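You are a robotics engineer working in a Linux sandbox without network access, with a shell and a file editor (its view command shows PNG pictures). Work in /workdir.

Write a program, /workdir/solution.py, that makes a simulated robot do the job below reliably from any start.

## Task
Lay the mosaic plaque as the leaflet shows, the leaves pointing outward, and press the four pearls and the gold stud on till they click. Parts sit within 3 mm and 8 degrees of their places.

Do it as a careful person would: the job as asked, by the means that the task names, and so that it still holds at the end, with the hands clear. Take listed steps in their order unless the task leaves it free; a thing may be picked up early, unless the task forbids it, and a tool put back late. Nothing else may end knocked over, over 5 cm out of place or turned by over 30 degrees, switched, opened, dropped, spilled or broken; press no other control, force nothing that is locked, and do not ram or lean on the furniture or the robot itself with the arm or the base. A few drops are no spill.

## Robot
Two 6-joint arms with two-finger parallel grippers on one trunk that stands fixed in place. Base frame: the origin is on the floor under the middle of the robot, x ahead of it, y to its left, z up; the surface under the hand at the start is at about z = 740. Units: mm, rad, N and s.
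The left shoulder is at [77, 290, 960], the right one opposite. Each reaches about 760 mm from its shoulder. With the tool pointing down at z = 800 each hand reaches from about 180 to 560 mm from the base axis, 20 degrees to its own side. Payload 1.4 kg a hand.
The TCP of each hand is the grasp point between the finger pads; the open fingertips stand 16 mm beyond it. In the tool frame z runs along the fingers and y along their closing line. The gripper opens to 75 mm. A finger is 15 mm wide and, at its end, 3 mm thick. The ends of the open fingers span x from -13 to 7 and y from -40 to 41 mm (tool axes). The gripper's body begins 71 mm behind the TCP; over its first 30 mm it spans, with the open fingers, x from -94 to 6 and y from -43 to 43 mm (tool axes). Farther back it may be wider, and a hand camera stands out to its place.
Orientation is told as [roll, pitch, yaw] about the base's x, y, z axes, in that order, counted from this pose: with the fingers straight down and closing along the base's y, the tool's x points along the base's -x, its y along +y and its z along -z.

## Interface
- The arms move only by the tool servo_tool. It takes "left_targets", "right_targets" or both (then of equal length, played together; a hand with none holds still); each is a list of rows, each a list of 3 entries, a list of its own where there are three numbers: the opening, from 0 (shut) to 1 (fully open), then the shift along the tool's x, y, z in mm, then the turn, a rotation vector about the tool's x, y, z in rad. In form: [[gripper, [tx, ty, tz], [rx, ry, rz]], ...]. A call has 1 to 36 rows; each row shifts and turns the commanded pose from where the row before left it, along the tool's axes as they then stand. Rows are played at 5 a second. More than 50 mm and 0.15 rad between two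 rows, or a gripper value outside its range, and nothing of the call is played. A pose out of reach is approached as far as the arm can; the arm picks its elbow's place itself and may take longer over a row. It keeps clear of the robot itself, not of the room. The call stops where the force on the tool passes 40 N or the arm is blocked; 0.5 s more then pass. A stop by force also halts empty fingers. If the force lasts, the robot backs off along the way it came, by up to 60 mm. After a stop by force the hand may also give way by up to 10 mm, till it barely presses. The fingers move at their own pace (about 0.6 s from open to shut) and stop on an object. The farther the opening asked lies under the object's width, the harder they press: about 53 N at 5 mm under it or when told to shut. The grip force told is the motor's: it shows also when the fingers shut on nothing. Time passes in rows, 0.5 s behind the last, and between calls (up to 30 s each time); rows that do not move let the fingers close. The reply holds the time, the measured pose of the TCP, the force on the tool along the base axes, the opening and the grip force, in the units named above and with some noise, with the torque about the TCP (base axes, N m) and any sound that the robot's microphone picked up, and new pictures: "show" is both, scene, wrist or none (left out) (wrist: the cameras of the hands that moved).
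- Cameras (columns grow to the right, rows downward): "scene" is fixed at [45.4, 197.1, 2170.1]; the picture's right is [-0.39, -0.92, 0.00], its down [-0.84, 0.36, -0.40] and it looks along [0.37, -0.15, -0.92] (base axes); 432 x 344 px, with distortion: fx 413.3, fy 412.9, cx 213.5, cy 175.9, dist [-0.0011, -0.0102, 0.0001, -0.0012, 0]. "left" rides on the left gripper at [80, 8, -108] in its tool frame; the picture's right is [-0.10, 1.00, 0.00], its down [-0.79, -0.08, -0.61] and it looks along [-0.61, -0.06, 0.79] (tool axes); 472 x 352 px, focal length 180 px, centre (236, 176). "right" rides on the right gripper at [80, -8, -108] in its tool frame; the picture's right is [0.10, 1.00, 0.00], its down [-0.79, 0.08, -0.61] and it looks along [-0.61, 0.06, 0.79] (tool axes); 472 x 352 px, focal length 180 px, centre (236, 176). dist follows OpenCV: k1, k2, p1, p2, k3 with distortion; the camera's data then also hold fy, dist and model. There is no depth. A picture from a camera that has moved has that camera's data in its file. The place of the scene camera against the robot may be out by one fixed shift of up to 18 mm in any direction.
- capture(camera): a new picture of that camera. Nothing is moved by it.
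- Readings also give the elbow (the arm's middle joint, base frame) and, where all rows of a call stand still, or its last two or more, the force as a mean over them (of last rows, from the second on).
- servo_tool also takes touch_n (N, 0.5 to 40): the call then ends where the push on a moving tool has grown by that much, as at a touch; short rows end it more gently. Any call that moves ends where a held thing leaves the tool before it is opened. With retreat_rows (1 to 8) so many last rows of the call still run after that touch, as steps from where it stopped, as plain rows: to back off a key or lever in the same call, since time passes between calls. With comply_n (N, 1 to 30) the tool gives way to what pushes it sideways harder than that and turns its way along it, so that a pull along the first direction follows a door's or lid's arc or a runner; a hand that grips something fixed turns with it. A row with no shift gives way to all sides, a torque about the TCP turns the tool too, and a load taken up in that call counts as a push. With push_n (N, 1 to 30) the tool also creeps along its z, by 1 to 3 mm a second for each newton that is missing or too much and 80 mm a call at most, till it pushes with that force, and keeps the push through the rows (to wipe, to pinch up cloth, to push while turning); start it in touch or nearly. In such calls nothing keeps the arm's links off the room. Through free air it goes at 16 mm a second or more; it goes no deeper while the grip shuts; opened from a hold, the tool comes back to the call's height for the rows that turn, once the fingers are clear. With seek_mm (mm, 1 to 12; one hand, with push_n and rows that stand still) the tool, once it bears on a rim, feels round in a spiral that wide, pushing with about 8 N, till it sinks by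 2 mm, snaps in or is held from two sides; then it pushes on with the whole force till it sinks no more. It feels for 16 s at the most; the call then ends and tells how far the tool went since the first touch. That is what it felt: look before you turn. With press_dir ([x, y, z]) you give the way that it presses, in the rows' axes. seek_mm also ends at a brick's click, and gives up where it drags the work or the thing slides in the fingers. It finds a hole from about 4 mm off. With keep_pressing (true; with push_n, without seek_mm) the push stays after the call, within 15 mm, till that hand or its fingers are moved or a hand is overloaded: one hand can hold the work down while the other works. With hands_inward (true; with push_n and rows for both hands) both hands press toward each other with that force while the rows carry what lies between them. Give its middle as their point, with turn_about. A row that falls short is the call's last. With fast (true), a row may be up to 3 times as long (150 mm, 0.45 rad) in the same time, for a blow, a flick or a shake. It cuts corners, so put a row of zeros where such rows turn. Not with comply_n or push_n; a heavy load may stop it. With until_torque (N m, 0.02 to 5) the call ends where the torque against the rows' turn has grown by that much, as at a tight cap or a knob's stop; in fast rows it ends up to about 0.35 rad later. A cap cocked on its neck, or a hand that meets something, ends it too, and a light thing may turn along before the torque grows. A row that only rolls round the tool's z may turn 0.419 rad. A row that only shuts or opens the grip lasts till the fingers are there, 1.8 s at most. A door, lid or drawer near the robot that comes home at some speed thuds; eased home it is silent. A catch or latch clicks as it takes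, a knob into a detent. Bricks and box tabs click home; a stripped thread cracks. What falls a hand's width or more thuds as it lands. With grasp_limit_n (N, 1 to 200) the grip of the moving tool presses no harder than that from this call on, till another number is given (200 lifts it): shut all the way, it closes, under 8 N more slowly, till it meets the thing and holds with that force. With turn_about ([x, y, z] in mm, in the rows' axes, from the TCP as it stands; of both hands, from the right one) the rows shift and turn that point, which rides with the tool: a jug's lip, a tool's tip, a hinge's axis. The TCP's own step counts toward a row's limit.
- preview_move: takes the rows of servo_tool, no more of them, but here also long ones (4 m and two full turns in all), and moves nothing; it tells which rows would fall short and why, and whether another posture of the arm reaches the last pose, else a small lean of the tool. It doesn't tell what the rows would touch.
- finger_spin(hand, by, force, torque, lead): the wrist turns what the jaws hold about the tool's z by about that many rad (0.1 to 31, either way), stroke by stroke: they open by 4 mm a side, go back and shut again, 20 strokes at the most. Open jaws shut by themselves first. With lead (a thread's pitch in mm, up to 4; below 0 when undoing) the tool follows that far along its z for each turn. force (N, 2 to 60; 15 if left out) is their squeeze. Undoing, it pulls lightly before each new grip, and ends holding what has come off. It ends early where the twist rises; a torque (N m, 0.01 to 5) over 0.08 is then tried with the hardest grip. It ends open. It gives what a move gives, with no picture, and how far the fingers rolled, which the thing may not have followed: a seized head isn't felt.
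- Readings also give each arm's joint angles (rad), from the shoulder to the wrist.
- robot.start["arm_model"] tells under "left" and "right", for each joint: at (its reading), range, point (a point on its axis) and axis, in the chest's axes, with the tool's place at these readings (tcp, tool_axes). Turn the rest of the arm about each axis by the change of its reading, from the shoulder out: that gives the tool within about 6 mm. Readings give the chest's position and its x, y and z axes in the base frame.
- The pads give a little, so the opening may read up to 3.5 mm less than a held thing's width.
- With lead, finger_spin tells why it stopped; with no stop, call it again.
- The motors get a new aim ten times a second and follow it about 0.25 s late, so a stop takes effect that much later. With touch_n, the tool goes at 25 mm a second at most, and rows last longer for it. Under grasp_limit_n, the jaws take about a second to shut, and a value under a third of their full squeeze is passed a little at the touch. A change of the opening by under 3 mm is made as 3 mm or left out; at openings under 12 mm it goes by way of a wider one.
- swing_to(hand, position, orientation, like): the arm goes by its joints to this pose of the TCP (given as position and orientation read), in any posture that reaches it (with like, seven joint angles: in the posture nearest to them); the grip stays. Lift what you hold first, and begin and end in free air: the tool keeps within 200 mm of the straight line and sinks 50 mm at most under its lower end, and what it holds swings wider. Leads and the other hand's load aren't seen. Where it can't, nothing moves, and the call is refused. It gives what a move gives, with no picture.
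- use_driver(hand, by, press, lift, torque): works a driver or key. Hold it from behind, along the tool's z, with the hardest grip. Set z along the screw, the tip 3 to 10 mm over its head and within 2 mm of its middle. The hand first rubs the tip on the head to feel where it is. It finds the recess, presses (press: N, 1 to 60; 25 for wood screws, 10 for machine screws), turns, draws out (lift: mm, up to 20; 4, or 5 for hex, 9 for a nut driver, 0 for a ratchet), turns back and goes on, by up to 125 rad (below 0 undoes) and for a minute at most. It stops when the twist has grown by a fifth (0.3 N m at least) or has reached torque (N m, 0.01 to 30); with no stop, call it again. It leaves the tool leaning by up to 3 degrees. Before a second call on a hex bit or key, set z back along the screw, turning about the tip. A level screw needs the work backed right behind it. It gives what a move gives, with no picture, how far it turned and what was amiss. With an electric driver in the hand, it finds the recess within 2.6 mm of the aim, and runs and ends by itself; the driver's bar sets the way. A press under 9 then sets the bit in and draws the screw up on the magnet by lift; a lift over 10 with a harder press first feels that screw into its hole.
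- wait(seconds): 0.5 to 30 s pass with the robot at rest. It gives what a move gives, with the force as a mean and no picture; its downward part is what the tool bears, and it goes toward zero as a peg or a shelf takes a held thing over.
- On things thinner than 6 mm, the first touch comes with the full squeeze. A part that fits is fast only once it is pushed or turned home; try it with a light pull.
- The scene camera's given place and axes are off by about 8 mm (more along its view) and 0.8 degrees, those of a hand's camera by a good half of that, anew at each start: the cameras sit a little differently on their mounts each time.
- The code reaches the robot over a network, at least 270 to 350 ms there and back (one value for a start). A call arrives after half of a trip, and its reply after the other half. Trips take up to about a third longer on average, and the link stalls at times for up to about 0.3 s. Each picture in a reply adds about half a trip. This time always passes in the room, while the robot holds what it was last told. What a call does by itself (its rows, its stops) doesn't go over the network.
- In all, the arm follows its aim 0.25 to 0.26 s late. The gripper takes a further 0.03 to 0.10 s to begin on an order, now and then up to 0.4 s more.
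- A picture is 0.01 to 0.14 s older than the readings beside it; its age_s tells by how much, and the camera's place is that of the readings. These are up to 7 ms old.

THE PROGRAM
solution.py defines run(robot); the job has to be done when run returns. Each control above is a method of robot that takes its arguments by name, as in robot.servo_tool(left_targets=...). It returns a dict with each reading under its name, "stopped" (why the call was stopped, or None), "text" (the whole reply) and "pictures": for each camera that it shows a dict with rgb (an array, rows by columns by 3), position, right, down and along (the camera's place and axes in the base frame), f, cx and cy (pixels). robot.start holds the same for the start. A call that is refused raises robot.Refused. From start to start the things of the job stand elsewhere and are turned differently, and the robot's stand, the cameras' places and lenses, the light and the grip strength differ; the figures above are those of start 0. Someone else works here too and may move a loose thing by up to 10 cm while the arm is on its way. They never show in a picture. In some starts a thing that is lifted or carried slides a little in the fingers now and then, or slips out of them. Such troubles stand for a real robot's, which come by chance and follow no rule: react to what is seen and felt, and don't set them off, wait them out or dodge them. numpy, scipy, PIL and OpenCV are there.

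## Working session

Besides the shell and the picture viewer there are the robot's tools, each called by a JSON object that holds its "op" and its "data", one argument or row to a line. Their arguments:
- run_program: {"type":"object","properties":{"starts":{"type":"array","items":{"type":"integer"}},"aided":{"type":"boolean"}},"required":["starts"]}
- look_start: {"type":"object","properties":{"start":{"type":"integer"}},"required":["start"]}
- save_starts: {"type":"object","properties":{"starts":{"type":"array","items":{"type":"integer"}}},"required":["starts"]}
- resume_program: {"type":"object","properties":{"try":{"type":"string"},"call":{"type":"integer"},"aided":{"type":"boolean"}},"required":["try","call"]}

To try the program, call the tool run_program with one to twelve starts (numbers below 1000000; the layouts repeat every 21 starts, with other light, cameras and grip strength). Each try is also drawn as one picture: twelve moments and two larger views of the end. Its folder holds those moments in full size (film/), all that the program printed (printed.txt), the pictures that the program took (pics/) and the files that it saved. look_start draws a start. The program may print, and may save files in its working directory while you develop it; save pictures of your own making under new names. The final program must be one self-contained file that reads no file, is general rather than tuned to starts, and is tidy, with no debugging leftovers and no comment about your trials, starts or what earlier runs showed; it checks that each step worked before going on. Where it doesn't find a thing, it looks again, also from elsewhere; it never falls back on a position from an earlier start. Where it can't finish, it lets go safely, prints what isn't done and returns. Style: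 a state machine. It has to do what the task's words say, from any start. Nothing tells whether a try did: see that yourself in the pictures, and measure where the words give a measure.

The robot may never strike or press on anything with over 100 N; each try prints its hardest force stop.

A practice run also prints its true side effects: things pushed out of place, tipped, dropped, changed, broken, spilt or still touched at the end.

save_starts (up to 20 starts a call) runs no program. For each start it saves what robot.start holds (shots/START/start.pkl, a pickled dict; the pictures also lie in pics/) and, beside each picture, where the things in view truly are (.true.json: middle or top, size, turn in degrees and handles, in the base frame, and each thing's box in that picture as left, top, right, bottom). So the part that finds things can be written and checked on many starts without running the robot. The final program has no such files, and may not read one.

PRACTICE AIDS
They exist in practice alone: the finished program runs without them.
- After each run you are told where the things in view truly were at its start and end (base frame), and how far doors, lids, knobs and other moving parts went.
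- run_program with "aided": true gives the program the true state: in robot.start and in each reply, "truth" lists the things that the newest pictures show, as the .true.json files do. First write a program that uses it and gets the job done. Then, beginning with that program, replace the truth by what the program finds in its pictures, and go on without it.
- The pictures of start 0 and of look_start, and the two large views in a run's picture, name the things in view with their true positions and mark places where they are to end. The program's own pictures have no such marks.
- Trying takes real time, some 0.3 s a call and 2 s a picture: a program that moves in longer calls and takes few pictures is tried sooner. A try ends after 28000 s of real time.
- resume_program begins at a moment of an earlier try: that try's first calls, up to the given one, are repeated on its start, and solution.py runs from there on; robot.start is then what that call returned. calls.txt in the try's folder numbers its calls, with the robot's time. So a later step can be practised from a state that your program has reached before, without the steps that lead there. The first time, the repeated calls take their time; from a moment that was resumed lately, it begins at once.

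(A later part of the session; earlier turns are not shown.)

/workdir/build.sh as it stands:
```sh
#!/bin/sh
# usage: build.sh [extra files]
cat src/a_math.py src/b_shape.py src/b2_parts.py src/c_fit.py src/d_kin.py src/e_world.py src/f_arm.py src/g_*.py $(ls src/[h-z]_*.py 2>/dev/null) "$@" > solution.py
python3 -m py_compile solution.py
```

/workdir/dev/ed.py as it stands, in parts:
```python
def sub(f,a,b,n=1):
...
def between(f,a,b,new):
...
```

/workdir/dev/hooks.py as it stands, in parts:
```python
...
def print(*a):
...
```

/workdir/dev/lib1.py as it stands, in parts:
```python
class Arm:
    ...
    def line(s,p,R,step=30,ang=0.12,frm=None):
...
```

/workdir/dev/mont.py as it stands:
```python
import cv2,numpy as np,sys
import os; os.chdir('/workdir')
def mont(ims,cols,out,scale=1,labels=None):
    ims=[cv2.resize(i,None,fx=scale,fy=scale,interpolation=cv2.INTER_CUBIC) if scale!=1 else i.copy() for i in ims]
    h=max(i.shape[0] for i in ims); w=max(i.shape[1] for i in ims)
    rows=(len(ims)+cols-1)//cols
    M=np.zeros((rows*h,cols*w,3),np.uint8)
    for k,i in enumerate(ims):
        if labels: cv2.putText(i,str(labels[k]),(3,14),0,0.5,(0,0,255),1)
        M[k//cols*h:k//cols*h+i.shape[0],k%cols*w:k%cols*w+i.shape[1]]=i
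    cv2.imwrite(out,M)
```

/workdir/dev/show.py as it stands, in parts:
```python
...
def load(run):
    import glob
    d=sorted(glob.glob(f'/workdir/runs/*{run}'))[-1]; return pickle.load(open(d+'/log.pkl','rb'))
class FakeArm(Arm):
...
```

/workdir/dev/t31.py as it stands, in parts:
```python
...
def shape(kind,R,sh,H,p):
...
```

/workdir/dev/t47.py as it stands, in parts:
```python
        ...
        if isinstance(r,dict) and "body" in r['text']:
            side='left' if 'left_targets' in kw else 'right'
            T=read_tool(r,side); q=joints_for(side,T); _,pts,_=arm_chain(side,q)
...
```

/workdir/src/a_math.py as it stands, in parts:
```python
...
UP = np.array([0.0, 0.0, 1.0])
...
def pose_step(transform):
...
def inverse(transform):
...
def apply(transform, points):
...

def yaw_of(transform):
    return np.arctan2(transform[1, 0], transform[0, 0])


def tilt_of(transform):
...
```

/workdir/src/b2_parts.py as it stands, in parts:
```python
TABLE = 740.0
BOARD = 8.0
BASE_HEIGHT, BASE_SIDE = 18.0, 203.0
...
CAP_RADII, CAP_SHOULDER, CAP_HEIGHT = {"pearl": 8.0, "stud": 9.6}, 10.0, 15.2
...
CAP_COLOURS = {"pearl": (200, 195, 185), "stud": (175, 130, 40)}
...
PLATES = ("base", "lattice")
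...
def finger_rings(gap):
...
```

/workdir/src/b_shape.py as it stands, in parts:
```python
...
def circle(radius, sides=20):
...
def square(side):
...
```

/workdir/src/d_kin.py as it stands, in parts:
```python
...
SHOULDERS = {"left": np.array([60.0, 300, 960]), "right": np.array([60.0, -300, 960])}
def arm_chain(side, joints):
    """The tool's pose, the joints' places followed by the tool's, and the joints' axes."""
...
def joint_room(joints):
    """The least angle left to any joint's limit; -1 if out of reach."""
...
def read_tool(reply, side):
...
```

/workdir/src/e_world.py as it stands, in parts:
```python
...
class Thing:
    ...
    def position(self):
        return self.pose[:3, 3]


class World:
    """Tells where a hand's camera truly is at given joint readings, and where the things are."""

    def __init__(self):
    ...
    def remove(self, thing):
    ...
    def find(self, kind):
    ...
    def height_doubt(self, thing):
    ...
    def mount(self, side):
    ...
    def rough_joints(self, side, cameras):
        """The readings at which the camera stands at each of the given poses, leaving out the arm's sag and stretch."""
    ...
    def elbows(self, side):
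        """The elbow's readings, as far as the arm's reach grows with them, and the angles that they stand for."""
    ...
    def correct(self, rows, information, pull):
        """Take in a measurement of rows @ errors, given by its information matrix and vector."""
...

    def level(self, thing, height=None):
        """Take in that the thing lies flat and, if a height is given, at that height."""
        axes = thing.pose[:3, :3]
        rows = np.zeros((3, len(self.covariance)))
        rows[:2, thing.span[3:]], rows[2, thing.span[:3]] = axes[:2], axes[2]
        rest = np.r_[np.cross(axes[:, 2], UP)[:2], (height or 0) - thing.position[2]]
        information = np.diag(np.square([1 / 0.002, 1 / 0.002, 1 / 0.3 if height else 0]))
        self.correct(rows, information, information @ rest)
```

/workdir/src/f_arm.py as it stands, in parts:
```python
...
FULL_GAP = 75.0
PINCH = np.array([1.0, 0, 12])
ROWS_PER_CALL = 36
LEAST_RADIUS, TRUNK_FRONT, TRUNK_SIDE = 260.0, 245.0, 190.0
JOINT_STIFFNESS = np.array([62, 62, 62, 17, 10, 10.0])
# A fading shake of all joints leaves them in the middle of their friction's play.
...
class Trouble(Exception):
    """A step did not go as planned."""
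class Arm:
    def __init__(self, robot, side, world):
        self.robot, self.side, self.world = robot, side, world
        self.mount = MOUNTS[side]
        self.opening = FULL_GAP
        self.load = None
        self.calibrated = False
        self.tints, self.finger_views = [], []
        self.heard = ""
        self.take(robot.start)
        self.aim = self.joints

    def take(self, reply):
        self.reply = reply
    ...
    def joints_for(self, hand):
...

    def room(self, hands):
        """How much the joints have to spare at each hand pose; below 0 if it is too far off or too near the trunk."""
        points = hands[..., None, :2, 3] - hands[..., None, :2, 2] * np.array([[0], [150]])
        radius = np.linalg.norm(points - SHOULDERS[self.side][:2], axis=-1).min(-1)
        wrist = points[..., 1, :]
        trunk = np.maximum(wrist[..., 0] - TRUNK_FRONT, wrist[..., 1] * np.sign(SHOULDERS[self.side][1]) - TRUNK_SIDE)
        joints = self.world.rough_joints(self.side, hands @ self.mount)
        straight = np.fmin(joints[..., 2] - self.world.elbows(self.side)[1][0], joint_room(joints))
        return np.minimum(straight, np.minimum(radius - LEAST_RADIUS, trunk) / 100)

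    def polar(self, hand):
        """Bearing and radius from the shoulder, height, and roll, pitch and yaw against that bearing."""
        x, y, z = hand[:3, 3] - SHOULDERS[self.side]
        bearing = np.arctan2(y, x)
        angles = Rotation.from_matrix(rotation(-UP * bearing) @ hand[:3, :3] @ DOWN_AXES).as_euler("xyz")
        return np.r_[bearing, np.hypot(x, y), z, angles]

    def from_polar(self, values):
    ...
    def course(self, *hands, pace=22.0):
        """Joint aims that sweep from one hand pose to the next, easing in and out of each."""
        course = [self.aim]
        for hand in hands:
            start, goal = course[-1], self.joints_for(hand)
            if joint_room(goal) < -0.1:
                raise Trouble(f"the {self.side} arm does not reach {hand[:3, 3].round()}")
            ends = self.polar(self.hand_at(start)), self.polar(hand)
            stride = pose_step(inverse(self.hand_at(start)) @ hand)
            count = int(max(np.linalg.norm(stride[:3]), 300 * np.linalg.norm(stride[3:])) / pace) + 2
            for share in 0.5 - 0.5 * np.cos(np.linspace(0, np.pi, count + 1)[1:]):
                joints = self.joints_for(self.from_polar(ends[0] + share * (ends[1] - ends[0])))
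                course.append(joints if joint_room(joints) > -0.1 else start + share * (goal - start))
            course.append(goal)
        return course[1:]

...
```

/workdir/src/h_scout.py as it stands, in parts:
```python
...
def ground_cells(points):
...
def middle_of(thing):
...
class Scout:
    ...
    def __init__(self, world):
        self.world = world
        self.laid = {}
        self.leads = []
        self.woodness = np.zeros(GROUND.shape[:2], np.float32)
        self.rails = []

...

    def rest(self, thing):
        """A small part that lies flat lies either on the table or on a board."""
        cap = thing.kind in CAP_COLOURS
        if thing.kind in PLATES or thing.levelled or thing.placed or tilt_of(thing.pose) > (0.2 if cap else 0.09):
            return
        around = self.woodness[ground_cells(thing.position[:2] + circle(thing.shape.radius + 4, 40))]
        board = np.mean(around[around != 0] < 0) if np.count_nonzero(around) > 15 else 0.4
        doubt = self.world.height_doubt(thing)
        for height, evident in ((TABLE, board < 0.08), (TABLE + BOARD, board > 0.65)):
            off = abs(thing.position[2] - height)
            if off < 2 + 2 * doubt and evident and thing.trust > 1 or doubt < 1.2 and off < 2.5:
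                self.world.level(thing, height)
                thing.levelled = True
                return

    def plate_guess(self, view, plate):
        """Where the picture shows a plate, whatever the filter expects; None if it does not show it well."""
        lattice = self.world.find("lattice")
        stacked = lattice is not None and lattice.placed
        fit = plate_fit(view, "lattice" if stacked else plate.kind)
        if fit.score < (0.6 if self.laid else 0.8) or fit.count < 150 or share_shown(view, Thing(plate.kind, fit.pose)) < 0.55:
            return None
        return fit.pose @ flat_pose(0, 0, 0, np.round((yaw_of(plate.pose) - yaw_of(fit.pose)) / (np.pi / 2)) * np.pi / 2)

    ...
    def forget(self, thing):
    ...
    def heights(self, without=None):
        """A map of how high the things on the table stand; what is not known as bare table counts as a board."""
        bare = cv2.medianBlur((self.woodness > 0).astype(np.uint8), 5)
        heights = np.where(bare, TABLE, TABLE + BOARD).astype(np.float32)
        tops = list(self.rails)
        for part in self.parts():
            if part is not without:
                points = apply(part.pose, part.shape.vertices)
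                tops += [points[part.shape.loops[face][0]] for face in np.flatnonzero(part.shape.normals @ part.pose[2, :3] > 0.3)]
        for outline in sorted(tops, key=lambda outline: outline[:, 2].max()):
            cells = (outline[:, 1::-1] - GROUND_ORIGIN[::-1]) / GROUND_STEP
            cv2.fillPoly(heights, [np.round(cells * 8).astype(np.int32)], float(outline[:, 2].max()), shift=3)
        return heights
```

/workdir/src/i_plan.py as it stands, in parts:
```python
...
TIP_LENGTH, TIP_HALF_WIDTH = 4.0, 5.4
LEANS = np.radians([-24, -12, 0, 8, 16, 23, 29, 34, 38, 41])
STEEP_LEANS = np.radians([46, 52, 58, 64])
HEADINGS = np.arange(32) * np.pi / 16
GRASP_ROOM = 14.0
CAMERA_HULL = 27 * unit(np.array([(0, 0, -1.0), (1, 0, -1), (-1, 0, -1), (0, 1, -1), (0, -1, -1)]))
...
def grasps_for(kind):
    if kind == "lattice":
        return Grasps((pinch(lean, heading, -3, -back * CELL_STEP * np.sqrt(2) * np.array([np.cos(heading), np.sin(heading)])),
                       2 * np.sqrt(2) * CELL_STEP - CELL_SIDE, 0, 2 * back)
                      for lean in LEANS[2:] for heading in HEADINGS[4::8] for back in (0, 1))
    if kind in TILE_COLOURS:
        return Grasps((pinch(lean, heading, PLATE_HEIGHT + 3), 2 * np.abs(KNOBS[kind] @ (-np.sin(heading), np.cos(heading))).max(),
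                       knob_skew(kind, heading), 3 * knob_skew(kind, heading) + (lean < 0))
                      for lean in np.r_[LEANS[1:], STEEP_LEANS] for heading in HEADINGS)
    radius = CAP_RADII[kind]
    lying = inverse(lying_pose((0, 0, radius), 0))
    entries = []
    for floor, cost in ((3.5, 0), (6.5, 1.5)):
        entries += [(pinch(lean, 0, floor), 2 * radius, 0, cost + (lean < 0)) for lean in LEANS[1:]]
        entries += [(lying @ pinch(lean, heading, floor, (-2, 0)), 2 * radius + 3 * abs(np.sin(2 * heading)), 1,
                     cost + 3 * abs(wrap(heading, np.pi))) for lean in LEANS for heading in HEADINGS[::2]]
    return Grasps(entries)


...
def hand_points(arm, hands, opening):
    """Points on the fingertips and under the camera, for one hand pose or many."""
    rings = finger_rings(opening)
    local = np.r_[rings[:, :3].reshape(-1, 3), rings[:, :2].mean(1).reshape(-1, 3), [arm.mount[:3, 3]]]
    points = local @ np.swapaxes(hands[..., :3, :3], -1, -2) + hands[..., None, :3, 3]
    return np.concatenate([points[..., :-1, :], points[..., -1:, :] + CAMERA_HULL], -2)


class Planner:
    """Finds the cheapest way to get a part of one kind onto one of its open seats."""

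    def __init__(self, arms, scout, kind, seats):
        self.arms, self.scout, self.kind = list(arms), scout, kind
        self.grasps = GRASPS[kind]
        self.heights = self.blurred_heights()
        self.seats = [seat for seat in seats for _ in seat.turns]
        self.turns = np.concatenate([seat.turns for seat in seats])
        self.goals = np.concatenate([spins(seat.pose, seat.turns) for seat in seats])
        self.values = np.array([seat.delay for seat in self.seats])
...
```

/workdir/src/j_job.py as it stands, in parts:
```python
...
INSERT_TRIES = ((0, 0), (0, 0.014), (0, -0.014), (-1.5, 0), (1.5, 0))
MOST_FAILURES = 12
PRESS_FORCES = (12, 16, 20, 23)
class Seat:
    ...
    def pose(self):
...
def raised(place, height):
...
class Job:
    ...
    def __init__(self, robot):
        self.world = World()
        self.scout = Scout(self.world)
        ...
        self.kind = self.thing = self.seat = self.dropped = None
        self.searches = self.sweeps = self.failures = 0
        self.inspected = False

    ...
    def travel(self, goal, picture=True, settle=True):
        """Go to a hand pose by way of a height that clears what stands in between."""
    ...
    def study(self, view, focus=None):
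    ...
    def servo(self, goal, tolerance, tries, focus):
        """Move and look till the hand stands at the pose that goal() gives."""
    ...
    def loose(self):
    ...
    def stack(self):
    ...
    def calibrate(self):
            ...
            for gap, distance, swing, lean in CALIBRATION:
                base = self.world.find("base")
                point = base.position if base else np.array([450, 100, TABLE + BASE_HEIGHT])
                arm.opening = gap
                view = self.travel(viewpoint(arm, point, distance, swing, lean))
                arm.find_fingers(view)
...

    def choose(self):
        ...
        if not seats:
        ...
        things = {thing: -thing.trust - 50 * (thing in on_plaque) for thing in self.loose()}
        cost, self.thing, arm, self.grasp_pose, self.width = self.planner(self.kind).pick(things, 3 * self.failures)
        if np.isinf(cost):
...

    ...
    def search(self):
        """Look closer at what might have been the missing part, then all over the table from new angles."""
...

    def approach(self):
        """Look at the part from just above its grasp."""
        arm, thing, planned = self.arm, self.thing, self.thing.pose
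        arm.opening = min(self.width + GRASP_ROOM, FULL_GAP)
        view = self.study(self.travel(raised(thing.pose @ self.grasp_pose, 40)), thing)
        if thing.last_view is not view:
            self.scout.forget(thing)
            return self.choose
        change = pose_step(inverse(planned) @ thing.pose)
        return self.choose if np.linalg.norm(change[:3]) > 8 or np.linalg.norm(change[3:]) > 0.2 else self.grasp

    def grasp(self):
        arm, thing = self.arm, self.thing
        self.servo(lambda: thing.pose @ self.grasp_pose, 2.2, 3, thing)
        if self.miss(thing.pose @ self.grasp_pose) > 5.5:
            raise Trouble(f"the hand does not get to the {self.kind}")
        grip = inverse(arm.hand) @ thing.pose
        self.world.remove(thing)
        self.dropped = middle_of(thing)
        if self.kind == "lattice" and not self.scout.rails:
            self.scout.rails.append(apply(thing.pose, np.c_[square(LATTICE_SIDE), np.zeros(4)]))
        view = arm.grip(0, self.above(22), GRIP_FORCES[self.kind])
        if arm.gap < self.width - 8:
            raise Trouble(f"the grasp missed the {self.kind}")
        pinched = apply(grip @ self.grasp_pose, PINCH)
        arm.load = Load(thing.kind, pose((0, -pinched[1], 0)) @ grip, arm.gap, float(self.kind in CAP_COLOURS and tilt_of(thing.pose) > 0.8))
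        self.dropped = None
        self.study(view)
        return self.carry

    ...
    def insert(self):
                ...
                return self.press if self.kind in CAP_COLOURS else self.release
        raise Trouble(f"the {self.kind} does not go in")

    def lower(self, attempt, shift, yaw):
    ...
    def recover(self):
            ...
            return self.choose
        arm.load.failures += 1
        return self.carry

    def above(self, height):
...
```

View /workdir/v/a.png

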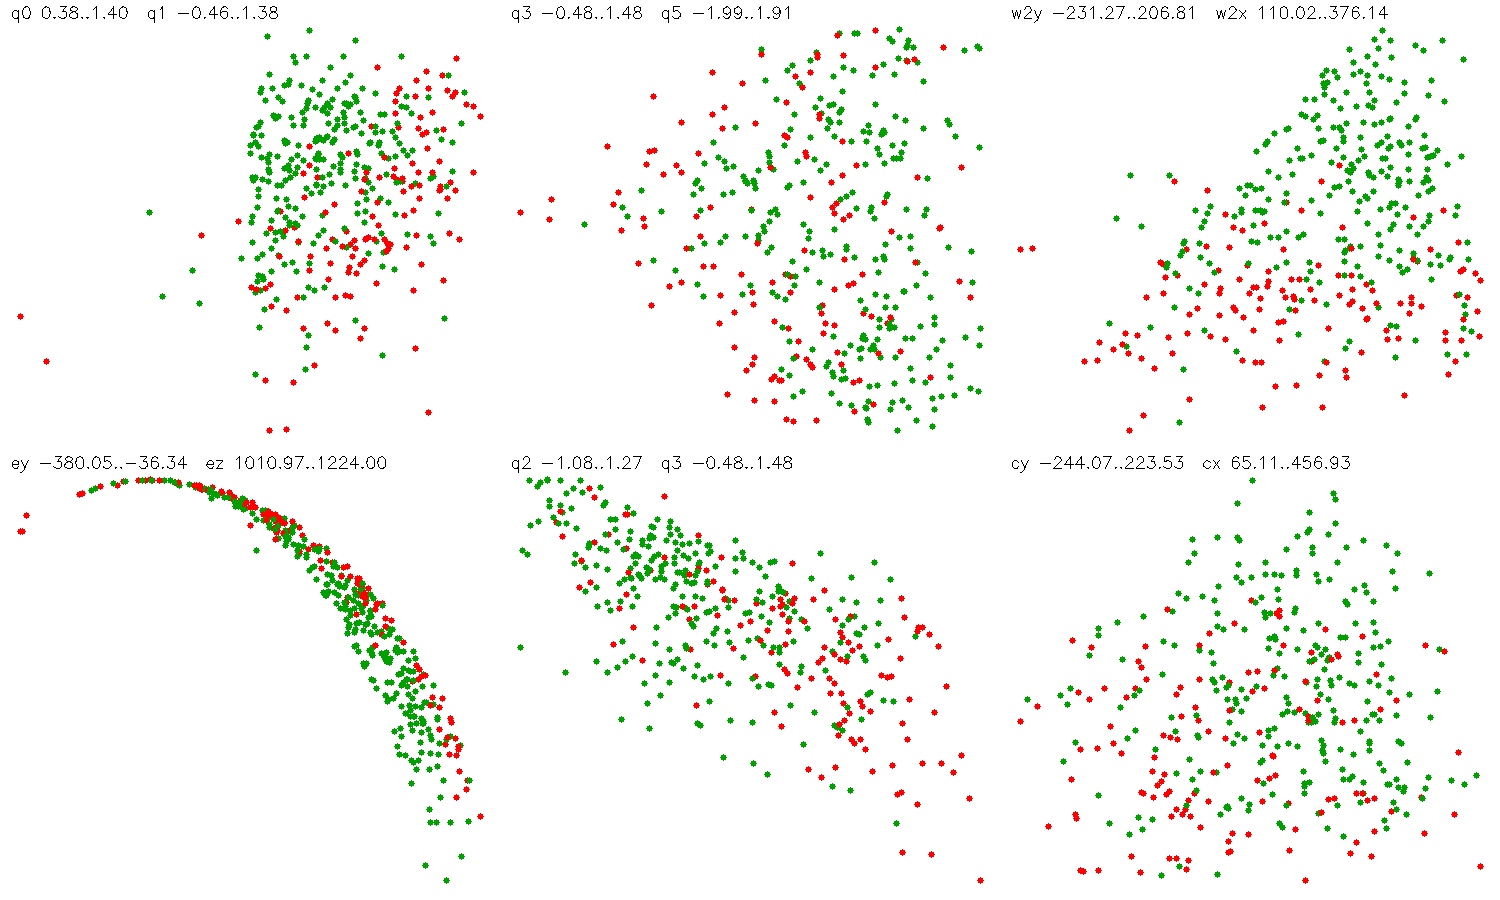

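```bash
cd /workdir/dev && cat > t52.py <<'E'
from c2 import *
import re
O=pickle.load(open('/workdir/runs/022_start0/prev.pkl','rb'))
np.set_printoptions(precision=2)
R=[]
for side,q,T,t in O:
    if side=='right':
        _,p,_=arm_chain(side,q); m=re.search(r'short by ([\d.]+) mm and ([\d.]+)',t)
        R.append((q[0],q[1],'%s q %s el %s w2 %s tcp %s'%('BAD %3.0f %.2f'%(float(m[1]),float(m[2])) if m else 'ok          ',q,p[2].round(),p[4].round(),p[6].round())))
for r in sorted(R)[-34:]: print(r[2])
E
python3 t52.py | sed -E 's/ +/ /g'
```

```text
BAD 66 0.17 q [ 1.27 0.98 -0.6 0.68 0.32 -0.5 ] el [ 130. -72. 1108.] w2 [ 214. 202. 1010.] tcp [198. 258. 848.]
BAD 229 0.42 q [ 1.27 0.3 0.98 0.09 -0.69 1.26] el [ 89. -206. 1212.] w2 [131. -70. 922.] tcp [206. -74. 768.]
BAD 42 0.02 q [ 1.28 0.89 -0.21 0.8 -0.18 1.08] el [ 126. -84. 1125.] w2 [194. 141. 944.] tcp [184. 139. 772.]
BAD 175 0.52 q [ 1.29 0.9 -0.21 0.65 0.12 -0.48] el [ 124. -82. 1123.] w2 [192. 151. 939.] tcp [192. 149. 767.]
BAD 127 0.31 q [ 1.29 0.83 -0.34 1.11 -0. -0.06] el [ 120. -93. 1138.] w2 [ 188. 140. 1001.] tcp [177. 92. 836.]
BAD 72 0.09 q [ 1.29 1.11 -0.7 1.18 -0.59 1.6 ] el [ 131. -54. 1077.] w2 [199. 184. 960.] tcp [252. 167. 797.]
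ok q [ 1.29 1.07 -0.86 1.32 0.09 -1.13] el [ 129. -58. 1087.] w2 [ 200. 187. 1022.] tcp [220. 169. 852.]
ok q [ 1.29 0.43 0.19 0.48 -0.23 0.43] el [ 96. -175. 1200.] w2 [ 169. 82. 1040.] tcp [199. 114. 873.]
BAD 183 0.52 q [ 1.3 1. -0.45 0.6 0.29 -0.55] el [ 125. -67. 1103.] w2 [198. 195. 960.] tcp [184. 235. 793.]
ok q [ 1.3 0.71 -0.4 1.25 0.18 -1.53] el [ 111. -116. 1161.] w2 [ 179. 127. 1069.] tcp [192. 123. 898.]
ok q [ 1.3 0.4 0.21 0.47 -0.28 0.47] el [ 92. -183. 1204.] w2 [ 164. 79. 1049.] tcp [202. 114. 885.]
ok q [ 1.31 0.92 -0.69 0.96 -0.07 0.16] el [ 120. -78. 1121.] w2 [ 193. 192. 1055.] tcp [203. 212. 884.]
ok q [ 1.31 0.53 0.14 1.05 -0.25 -1. ] el [ 100. -151. 1187.] w2 [ 155. 59. 1008.] tcp [218. -7. 861.]
BAD 11 0.05 q [ 1.31 0.77 -0.16 1.05 -0.26 -1.24] el [ 112. -103. 1149.] w2 [170. 119. 985.] tcp [243. 72. 836.]
BAD 169 0.68 q [ 1.31 0.64 0.28 0.68 -0.02 -0.66] el [ 105. -128. 1172.] w2 [155. 60. 940.] tcp [174. 16. 775.]
BAD 26 0.12 q [ 1.32 0.66 -0.05 1.1 -0.18 -0.89] el [ 106. -124. 1169.] w2 [ 162. 94. 1004.] tcp [211. 30. 852.]
ok q [ 1.32 0.88 -0.36 0.43 -0.25 0.32] el [ 115. -84. 1129.] w2 [ 187. 193. 1002.] tcp [229. 248. 844.]
BAD 184 0.51 q [ 1.32 1.17 -0.72 0.98 0.07 -0.47] el [ 125. -45. 1064.] w2 [189. 204. 939.] tcp [192. 188. 768.]
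BAD 34 0.07 q [ 1.32 0.22 0.63 0.19 -0.39 0.58] el [ 79. -224. 1217.] w2 [ 139. 12. 1008.] tcp [191. 50. 848.]
BAD 93 0.33 q [ 1.33 1.1 -0.7 1.4 -0.14 -0.55] el [ 120. -52. 1080.] w2 [175. 174. 969.] tcp [202. 93. 820.]
ok q [ 1.34 1.17 -0.94 1.48 -0.22 -1. ] el [ 121. -44. 1064.] w2 [178. 191. 994.] tcp [238. 130. 845.]
BAD 52 0.05 q [ 1.34 0.44 0.37 0.79 -0.54 1.63] el [ 91. -171. 1199.] w2 [140. 32. 988.] tcp [186. 19. 823.]
BAD 106 0.59 q [ 1.34 0.68 0.13 0.88 -0.34 -1.24] el [ 103. -120. 1166.] w2 [149. 79. 957.] tcp [234. 28. 816.]
BAD 58 0.23 q [ 1.34 1.07 -0.72 1.44 -0.19 -0.7 ] el [ 117. -55. 1086.] w2 [170. 174. 987.] tcp [213. 95. 840.]
ok q [ 1.34 0.86 -0.5 0.62 -0.07 0.1 ] el [ 110. -86. 1133.] w2 [ 175. 199. 1043.] tcp [195. 253. 881.]
ok q [ 1.34 0.73 -0.32 1.25 -0.05 -0.47] el [ 104. -110. 1157.] w2 [ 158. 126. 1041.] tcp [173. 68. 880.]
BAD 219 0.66 q [ 1.35 1.09 -0.54 0.92 0.06 -0.59] el [ 116. -52. 1082.] w2 [170. 189. 930.] tcp [179. 166. 760.]
BAD 159 0.24 q [ 1.35 0.64 0.39 0.06 -0.36 0.6 ] el [ 99. -127. 1172.] w2 [145. 79. 926.] tcp [189. 114. 763.]
BAD 92 0.07 q [ 1.35 1.24 -0.86 1.2 -0.36 1.62] el [ 118. -36. 1045.] w2 [172. 206. 935.] tcp [189. 202. 764.]
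ok q [ 1.36 0.94 -0.58 1.18 -0.13 -1.77] el [ 108. -71. 1115.] w2 [ 160. 176. 1009.] tcp [226. 175. 850.]
ok q [ 1.37 1.09 -1.03 1.48 0.07 -1.17] el [ 111. -51. 1082.] w2 [ 160. 194. 1054.] tcp [186. 177. 885.]
BAD 147 0.79 q [ 1.39 0.72 0.26 0.82 -0.35 -0.96] el [ 95. -109. 1158.] w2 [125. 56. 916.] tcp [204. -17. 782.]
BAD 147 0.65 q [ 1.39 1.02 -0.53 1.15 -0.19 -1.23] el [ 104. -58. 1097.] w2 [147. 177. 961.] tcp [213. 140. 806.]
BAD 170 0.75 q [ 1.4 0.98 -0.21 1.02 -0.27 -0.89] el [ 100. -64. 1107.] w2 [133. 135. 908.] tcp [200. 63. 767.]
```

```bash
cd /workdir/dev && cat > t50.py <<'E'
from c2 import *
from scipy.optimize import minimize
O=pickle.load(open('/workdir/runs/022_start0/prev.pkl','rb'))
S=[];Y=[]
for side,q,T,t in O:
    _,p,_=arm_chain(side,q); seg=np.r_[p[[3,4]],apply(T,[(0,0,0),(80,0,-108),(-70,0,-90),(-44,0,-130),(-40,45,-90),(-40,-45,-90)])]
    if side=='left': seg=seg*[1,-1,1]
    S.append(seg); Y.append('body' in t)
S=np.array(S);Y=np.array(Y)
def marg(x):
    d=np.stack([S[...,0]-x[0],np.abs(S[...,1])-x[1],S[...,2]-x[2]],-1); return np.linalg.norm(d.clip(0),axis=-1)+d.max(-1).clip(None,0)-np.r_[x[3:9],x[9],x[9]]
def loss(x): m=marg(x).min(1); return np.logaddexp(0,np.where(Y,m,-m)/3).sum()
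rng=np.random.default_rng(0)
for r in sorted([minimize(loss,np.r_[130,200,880,[40]*7]+rng.normal(size=10)*np.r_[30,60,40,[15]*7],method='Powell') for i in range(14)],key=lambda r:r.fun)[:3]:
    m=marg(r.x).min(1); print(r.x.round(),r.fun,((m<0)!=Y).sum(),np.sort(m[Y])[-5:],np.sort(m[~Y])[:5],np.bincount(marg(r.x)[Y].argmin(1)))
E
python3 t50.py
```

```text
[194. 632. 872.  33.  37.   6.  -4.  37.  28.  10.] 85.26381210808348 29 [ 9.28 10.38 11.17 11.34 17.52] [-21.56 -19.26 -16.55 -11.4   -6.98] [ 0  0 59 26 38  0  4  4]
[189. 364. 869.  42.  32.  11.   1.  41.  29.  11.] 85.56115094105031 28 [ 9.64 10.74 11.52 11.7  15.53] [-22.31 -18.9  -16.2  -11.04  -6.62] [ 0  0 57 29 40  0  4  1]
[189. 310. 869.  19.  38.  11.   2.  42.  31.  12.] 85.56137953112773 28 [ 9.66 10.75 11.54 11.71 15.6 ] [-22.29 -18.88 -16.18 -11.02  -6.61] [ 0  0 57 29 40  0  4  1]
```

```bash
cd /workdir/dev && cat > t50.py <<'E'
from show import *
from scipy.optimize import minimize
O=pickle.load(open('/workdir/runs/022_start0/prev.pkl','rb'))
O=[(s,T,'body' in t,0) for s,q,T,t in O]
import glob
for d in sorted(glob.glob('/workdir/runs/02[01]_*'))+sorted(glob.glob('/workdir/runs/01[89]_*')):
    L=pickle.load(open(d+'/log.pkl','rb'))
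    for n,kw,r in L['calls']:
        if isinstance(r,dict):
            side='left' if 'left_targets' in kw else 'right'; T=read_tool(r,side)
            if T[0,3]<340: O.append((side,T,'body' in r['text'],1))
P=np.array([(0,0,10),(0,40,10),(0,-40,10),(80,0,-108),(-85,40,-90),(-85,-40,-90),(0,43,-75),(0,-43,-75),(-44,0,-166)])
S=np.array([apply(T,P)*([1,-1,1] if s=='left' else 1) for s,T,_,_ in O]); Y=np.array([o[2] for o in O]); real=np.array([o[3] for o in O])>0
for Z in (860,880,900,930,960):
    m=np.maximum(S[...,0]-200,S[...,2]-Z).min(1); print(Z,np.sort(m[Y&~real])[-5:].round(),np.sort(m[Y&real])[-5:].round(),np.percentile(m[~Y],[0,2,5,10,20]).round())
m=np.maximum(S[...,0]-200,S[...,2]-880); k=m.argmin(1); p=S[np.arange(len(S)),k]
im=np.full((500,1500,3),255,np.uint8)
for q,y,kk in zip(p,Y,k):
    c=(0,0,255) if y else (0,150,0)
    cv2.putText(im,str(kk),(int(380-q[1]),int(480-(q[0]-80)*2.2)),0,.35,c); cv2.putText(im,str(kk),(int(800+(q[0]-80)*2.5),int(480-(q[2]-740)*2.2)),0,.35,c)
cv2.line(im,(0,216),(760,216),(0,0,0)); cv2.line(im,(1100,0),(1100,500),(0,0,0)); cv2.line(im,(800,172),(1500,172),(0,0,0))
cv2.imwrite('/workdir/v/a.png',im)
E
python3 t50.py
```

```text
Traceback (most recent call last):
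  File "/workdir/dev/t50.py", line 10, in <module>
    side='left' if 'left_targets' in kw else 'right'; T=read_tool(r,side)
                                                        ~~~~~~~~~^^^^^^^^
  File "/workdir/src/d_kin.py", line 61, in read_tool
    return pose(reply[side + "_position"], Rotation.from_euler("xyz", reply[side + "_orientation"]).as_matrix() @ DOWN_AXES)
                ~~~~~^^^^^^^^^^^^^^^^^^^^
KeyError: 'right_position'
```

View /workdir/v/a.png

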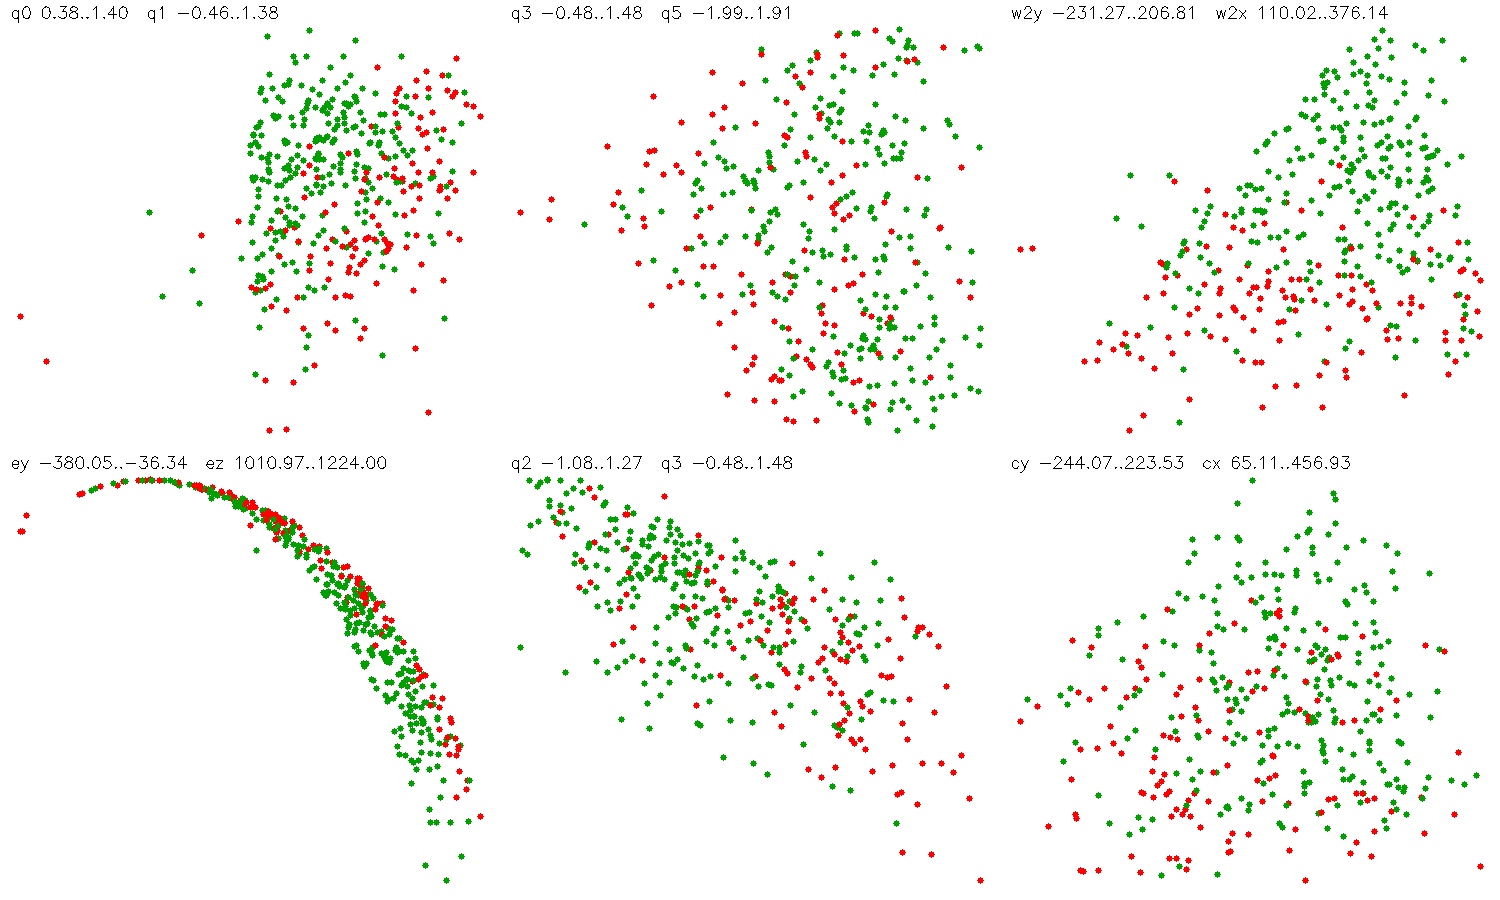

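```bash
cd /workdir/dev && sed -i "s/if isinstance(r,dict):/if isinstance(r,dict) and 'right_position' in r:/" t50.py && python3 t50.py
```

```text
860 [14. 16. 24. 26. 27.] [ 9. 12. 28. 29. 34.] [-32. -14.  -6.  -0.  15.]
880 [ 3.  6. 13. 16. 20.] [-5.  8.  9. 12. 14.] [-32. -21. -13.  -6.   3.]
900 [-4. -3. -0.  0.  3.] [-6. -5. -5. -5.  6.] [-34. -27. -22. -14.  -5.]
930 [-15. -13.  -9.  -6.  -3.] [-8. -6. -5. -5. -5.] [-60. -40. -30. -21.  -8.]
960 [-17. -15. -13.  -9.  -6.] [-8. -6. -5. -5. -5.] [-78. -52. -37. -27. -14.]
```

View /workdir/v/a.png

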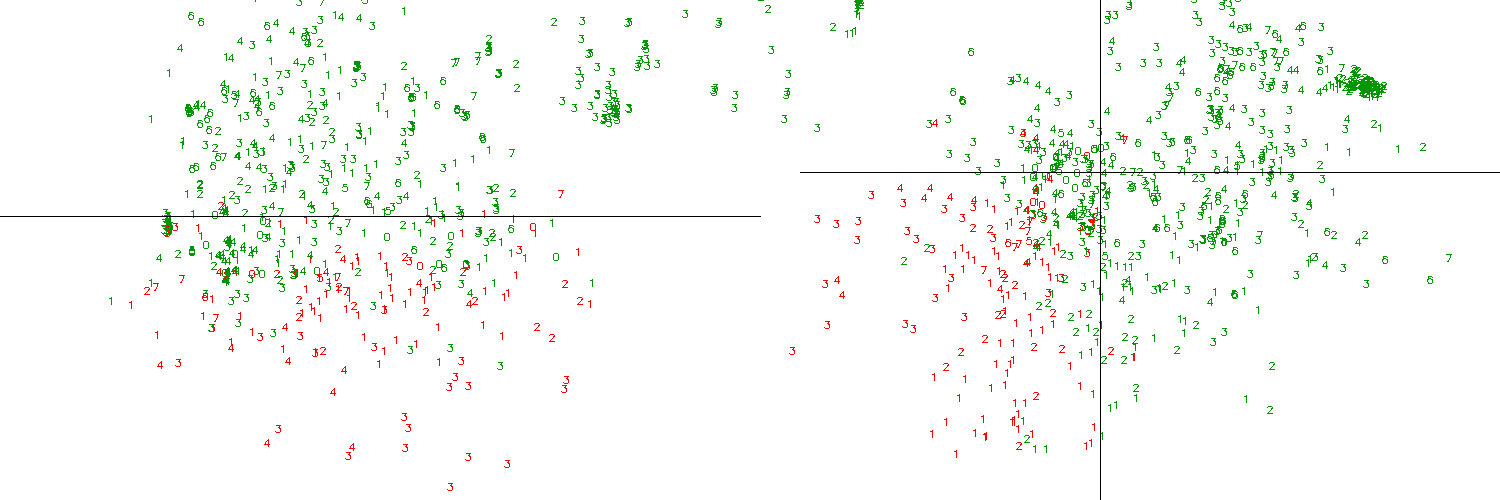

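```bash
cd /workdir/dev && cat > p1.py <<'E'
from ed import *
sub('f_arm.py','''LEAST_RADIUS, TRUNK_FRONT, TRUNK_SIDE = 260.0, 245.0, 190.0
''','''LEAST_RADIUS = 260.0
# The robot's own stand, and the points of a hand that have to stay clear of it.
STAND_FRONT, STAND_TOP = 206.0, 915.0
HAND_HULL = np.array([(0, 28, 10), (0, -28, 10), (80, 0, -108), (-94, 43, -80), (-94, -43, -80), (0, 43, -75), (0, -43, -75)])
''')
sub('f_arm.py','''        self.calibrated = False
''','''        self.calibrated, self.front = False, STAND_FRONT
''')
between('f_arm.py','    def room(self','    def polar','''    def clearance(self, hands):
        points = apply_each(hands, HAND_HULL)
        return np.maximum(points[..., 0] - self.front, points[..., 2] - STAND_TOP).min(-1)

    def room(self, hands):
        """How much the joints have to spare at each hand pose; below 0 if it is too far off or too near the robot."""
        points = apply_each(hands, np.array([(0, 0, 0), (0, 0, -150)]))
        radius = np.linalg.norm(points[..., :2] - SHOULDERS[self.side][:2], axis=-1).min(-1)
        joints = self.world.rough_joints(self.side, hands @ self.mount)
        straight = np.fmin(joints[..., 2] - self.world.elbows(self.side)[1][0], joint_room(joints))
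        return np.minimum(straight, np.minimum(radius - LEAST_RADIUS, self.clearance(hands)) / 100)

''')
sub('a_math.py','''def yaw_of''','''def apply_each(transforms, points):
    return points @ np.swapaxes(transforms[..., :3, :3], -1, -2) + transforms[..., None, :3, 3]


def yaw_of''')
sub('f_arm.py','''                joints = self.joints_for(self.from_polar(ends[0] + share * (ends[1] - ends[0])))
''','''                between = self.from_polar(ends[0] + share * (ends[1] - ends[0]))
                between[0, 3] += np.clip(-self.clearance(between), 0, 400 * share * (1 - share))
                joints = self.joints_for(between)
''')
sub('f_arm.py','''                self.aim = self.joints
                raise''','''                self.aim = self.joints
                self.front += 6 * ("robot's body" in self.reply["text"])
                raise''')
between('i_plan.py','    rings = finger_rings(opening)','\n\n\nclass Planner','''    rings = finger_rings(opening)
    local = np.r_[rings[:, :3].reshape(-1, 3), rings[:, :2].mean(1).reshape(-1, 3), HAND_HULL[3:5], [arm.mount[:3, 3]]]
    points = apply_each(hands, local)
    return np.concatenate([points[..., :-1, :], points[..., -1:, :] + CAMERA_HULL], -2)''')
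sub('i_plan.py','"""Points on the fingertips and under the camera,','"""Points on the fingertips, on the gripper\'s body and under the camera,')
sub('i_plan.py','LEANS = np.radians([-24, -12, 0,','LEANS = np.radians([-32, -24, -12, 0,')
sub('i_plan.py','for lean in LEANS[2:] for heading in HEADINGS[4::8]','for lean in LEANS[3:] for heading in HEADINGS[4::8]')
sub('i_plan.py','np.r_[LEANS[1:], STEEP_LEANS]','np.r_[LEANS[2:], STEEP_LEANS]')
sub('i_plan.py','for lean in LEANS[1:]]','for lean in LEANS[2:]]')

between('e_world.py','    def level(self',None,'''    def level(self, thing, height):
        """Take in that the thing stands flat, or a cap lies on its side, on ground of the given height."""
        axes = thing.pose[:3, :3]
        rows = np.zeros((3, len(self.covariance)))
        rows[2, thing.span[:3]] = axes[2]
        if thing.lying:
            rows[0, thing.span[3:]] = -axes[2, 1], axes[2, 0], 0
            rest = -axes[2, 2], 0, height + CAP_RADII[thing.kind] - thing.position[2]
        else:
            rows[:2, thing.span[3:]] = axes[:2]
            rest = *np.cross(axes[:, 2], UP)[:2], height - thing.position[2]
        information = np.diag(1 / np.square([0.002, 0.002, 0.3]))
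        self.correct(rows, information, information @ rest)
''')
sub('e_world.py','''        return self.pose[:3, 3]
''','''        return self.pose[:3, 3]

    @property
    def lying(self):
        return self.kind in CAP_RADII and abs(self.pose[2, 2]) < 0.6
''')
between('h_scout.py','    def rest(self','    def plate_guess','''    def on_plaque(self, thing):
        base = self.world.find("base")
        return bool(base) and np.abs(apply(inverse(base.pose), middle_of(thing))[:2]).max() < BASE_SIDE / 2

    def rest(self, thing):
        """A small part that lies flat lies either on the table or on a board; the filter is told once it is plain which."""
        if thing.kind in PLATES or thing.levelled or self.on_plaque(thing):
            return
        if abs(tilt_of(thing.pose) - np.pi / 2 * thing.lying) > (0.3 if thing.kind in CAP_COLOURS else 0.09):
            return
        middle, grounds = middle_of(thing), np.array([TABLE, TABLE + BOARD])
        around = self.woodness[ground_cells(middle[:2] + circle(thing.shape.radius + 4, 40))]
        board = np.mean(around[around != 0] < 0) if np.count_nonzero(around) > 15 else 0.4
        foot = middle[2] - (CAP_RADII[thing.kind] if thing.lying else thing.shape.middle[2])
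        misses = np.square((foot - grounds) / np.hypot(1.5, 1.5 * self.world.height_doubt(thing)))
        odds = (misses[0] - misses[1]) / 2 + np.clip(13 * (board - 0.4), -4, 4)
        if abs(odds) > 3.5 and misses[int(odds > 0)] < 12 and thing.trust > 1:
            self.world.level(thing, grounds[int(odds > 0)])
            thing.levelled = True

''')
sub('h_scout.py','self.rails = []','self.obstacles = []')
sub('h_scout.py','list(self.rails)','list(self.obstacles)')
sub('j_job.py','''        base = self.world.find("base")
        on_plaque = [thing for thing in self.loose() if np.abs(apply(inverse(base.pose), thing.position)[:2]).max() < BASE_SIDE / 2]
        things = {thing: -thing.trust - 50 * (thing in on_plaque) for thing in self.loose()}
''','''        things = {thing: -thing.trust - 50 * self.scout.on_plaque(thing) for thing in self.loose()}
''')
between('j_job.py','    def approach','        self.dropped = middle_of','''    def approach(self):
        """Look at the part from just above its grasp, and plan anew if it is not as it seemed."""
        arm, thing, planned = self.arm, self.thing, self.thing.pose
        arm.opening = min(self.width + GRASP_ROOM, FULL_GAP)
        view = self.study(self.travel(raised(thing.pose @ self.grasp_pose, 40)), thing)
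        if thing.last_view is not view:
            self.scout.forget(thing)
            raise Trouble(f"the {self.kind} is not where it was")
        change = pose_step(inverse(planned) @ thing.pose)
        if np.linalg.norm(change[:3]) > 3.5 or np.linalg.norm(change[3:]) > 0.12:
            self.replans += 1
            if self.replans < 4:
                return self.choose
        return self.grasp

    def grasp(self):
        arm, thing, self.replans = self.arm, self.thing, 0
        self.servo(lambda: thing.pose @ self.grasp_pose, 2.2, 3, thing)
        if thing not in self.world.things:
            raise Trouble(f"the {self.kind} has gone out of sight")
        miss = apply(arm.hand, PINCH) - apply(thing.pose @ self.grasp_pose, PINCH)
        if miss[2] > (2.2 if self.kind in CAP_COLOURS else 3.5):
            self.scout.obstacles += [apply(arm.hand, rings[0]) for rings in finger_rings(arm.gap)]
            raise Trouble(f"the fingers do not get down beside the {self.kind}")
        if np.linalg.norm(miss) > 5:
            raise Trouble(f"the hand does not get to the {self.kind}")
        grip = inverse(arm.hand) @ thing.pose
        self.world.remove(thing)
''')
sub('j_job.py','''        if self.kind == "lattice" and not self.scout.rails:
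            self.scout.rails.append(''','''        if self.kind == "lattice" and not self.scout.on_plaque(thing):
            self.scout.obstacles.append(''')
sub('j_job.py','float(self.kind in CAP_COLOURS and tilt_of(thing.pose) > 0.8)','float(thing.lying)')
sub('j_job.py','self.searches = self.sweeps = self.failures = 0','self.searches = self.sweeps = self.failures = self.replans = 0')
sub('j_job.py','''        raise Trouble(f"the {self.kind} does not go in")
''','''        arm.load.failures += 1
        raise Trouble(f"the {self.kind} does not go in")
''')
sub('j_job.py','MOST_FAILURES = 12','MOST_FAILURES = 16')
E
python3 p1.py && python3 t46.py | awk '{print}' | head -20
```

```text
0 la:20 pe:1 pe:2 da:(26° 1-3 i0),1,(21° 5-14 i0),1 le:11,2,8,11 cl:1,1,(20° 7-17 i0),(21° 3-7 i2) st: 1s
1 la:20 pe:1 pe:2 da:2,(17° 2-3 i0),4,2 le:2,2,9,11 cl:1,2,1,2 st: 1s
2 la:20 pe:1 pe:3 da:2,2,2,2 le:(19° 2-4 i0),2,2,3 cl:1,2,2,2 st: 0s
3 la:20 pe:1 pe:3 da:2,1,3,2 le:2,(25° 6-13 i0),5,9 cl:3,(16° 2-8 i0),1,2 st: 1s
4 la:20 pe:1 pe:2 da:1,1,4,2 le:8,2,8,11 cl:1,1,12,2 st: 1s
5 la:20 pe:1 pe:2 da:1,1,1,3 le:4,(16° 5-13 i0),2,9 cl:1,1,1,1 st: 1s
6 la:19 pe:1 pe:3 da:2,2,3,2 le:11,6,7,9 cl:1,2,1,2 st: 1s
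7 la:20 pe:1 pe:2 da:1,1,2,3 le:2,12,8,13 cl:2,1,1,2 st: 1s
8 la:19 pe:1 pe:3 da:2,3,2,2 le:8,2,2,8 cl:1,2,(20° 2-2 i0),2 st: 1s
9 la:20 pe:1 pe:1 da:1,1,2,2 le:1,6,2,12 cl:1,1,1,2 st: 1s
10 la:19 pe:1 pe:3 da:2,2,2,2 le:2,3,3,(17° 8-16 i0) cl:1,2,1,2 st: 1s
11 la:20 pe:1 pe:1 da:1,1,3,2 le:2,2,8,5 cl:1,2,2,2 st: 0s
12 la:20 pe:1 pe:4 da:1,1,1,2 le:2,2,9,11 cl:1,1,1,2 st: 1s
13 la:20 pe:1 pe:3 da:2,2,2,2 le:2,(15° 8-13 i0),2,8 cl:2,2,2,2 st: 1s
14 la:20 pe:1 pe:2 da:1,1,1,1 le:1,2,6,11 cl:1,(14° 1-2 i0),1,1 st: 1s
15 la:19 pe:1 pe:1 da:1,1,1,1 le:4,9,2,9 cl:1,1,1,1 st: 1s
16 la:20 pe:1 pe:2 da:1,(18° 5-10 i2),2,(22° 4-19 i0) le:2,2,2,11 cl:1,1,2,2 st: 1s
17 la:20 pe:1 pe:1 da:1,(14° 1-2 i0),2,2 le:1,2,12,11 cl:3,1,1,2 st: 1s
18 la:20 pe:1 pe:1 da:1,1,2,2 le:1,2,(16° 6-15 i0),11 cl:1,1,1,2 st: 1s
19 la:19 pe:1 pe:(22° 4-8 i0) da:2,2,2,2 le:2,2,2,8 cl:4,2,2,2 st: 1s
```

```bash
cd /workdir && sed -i 's/pick(things, 3 \* self.failures)/pick(things, 2 * max(self.failures - 1, 0))/' src/j_job.py && ./build.sh dev/hooks.py
```

```text
(no output)
```

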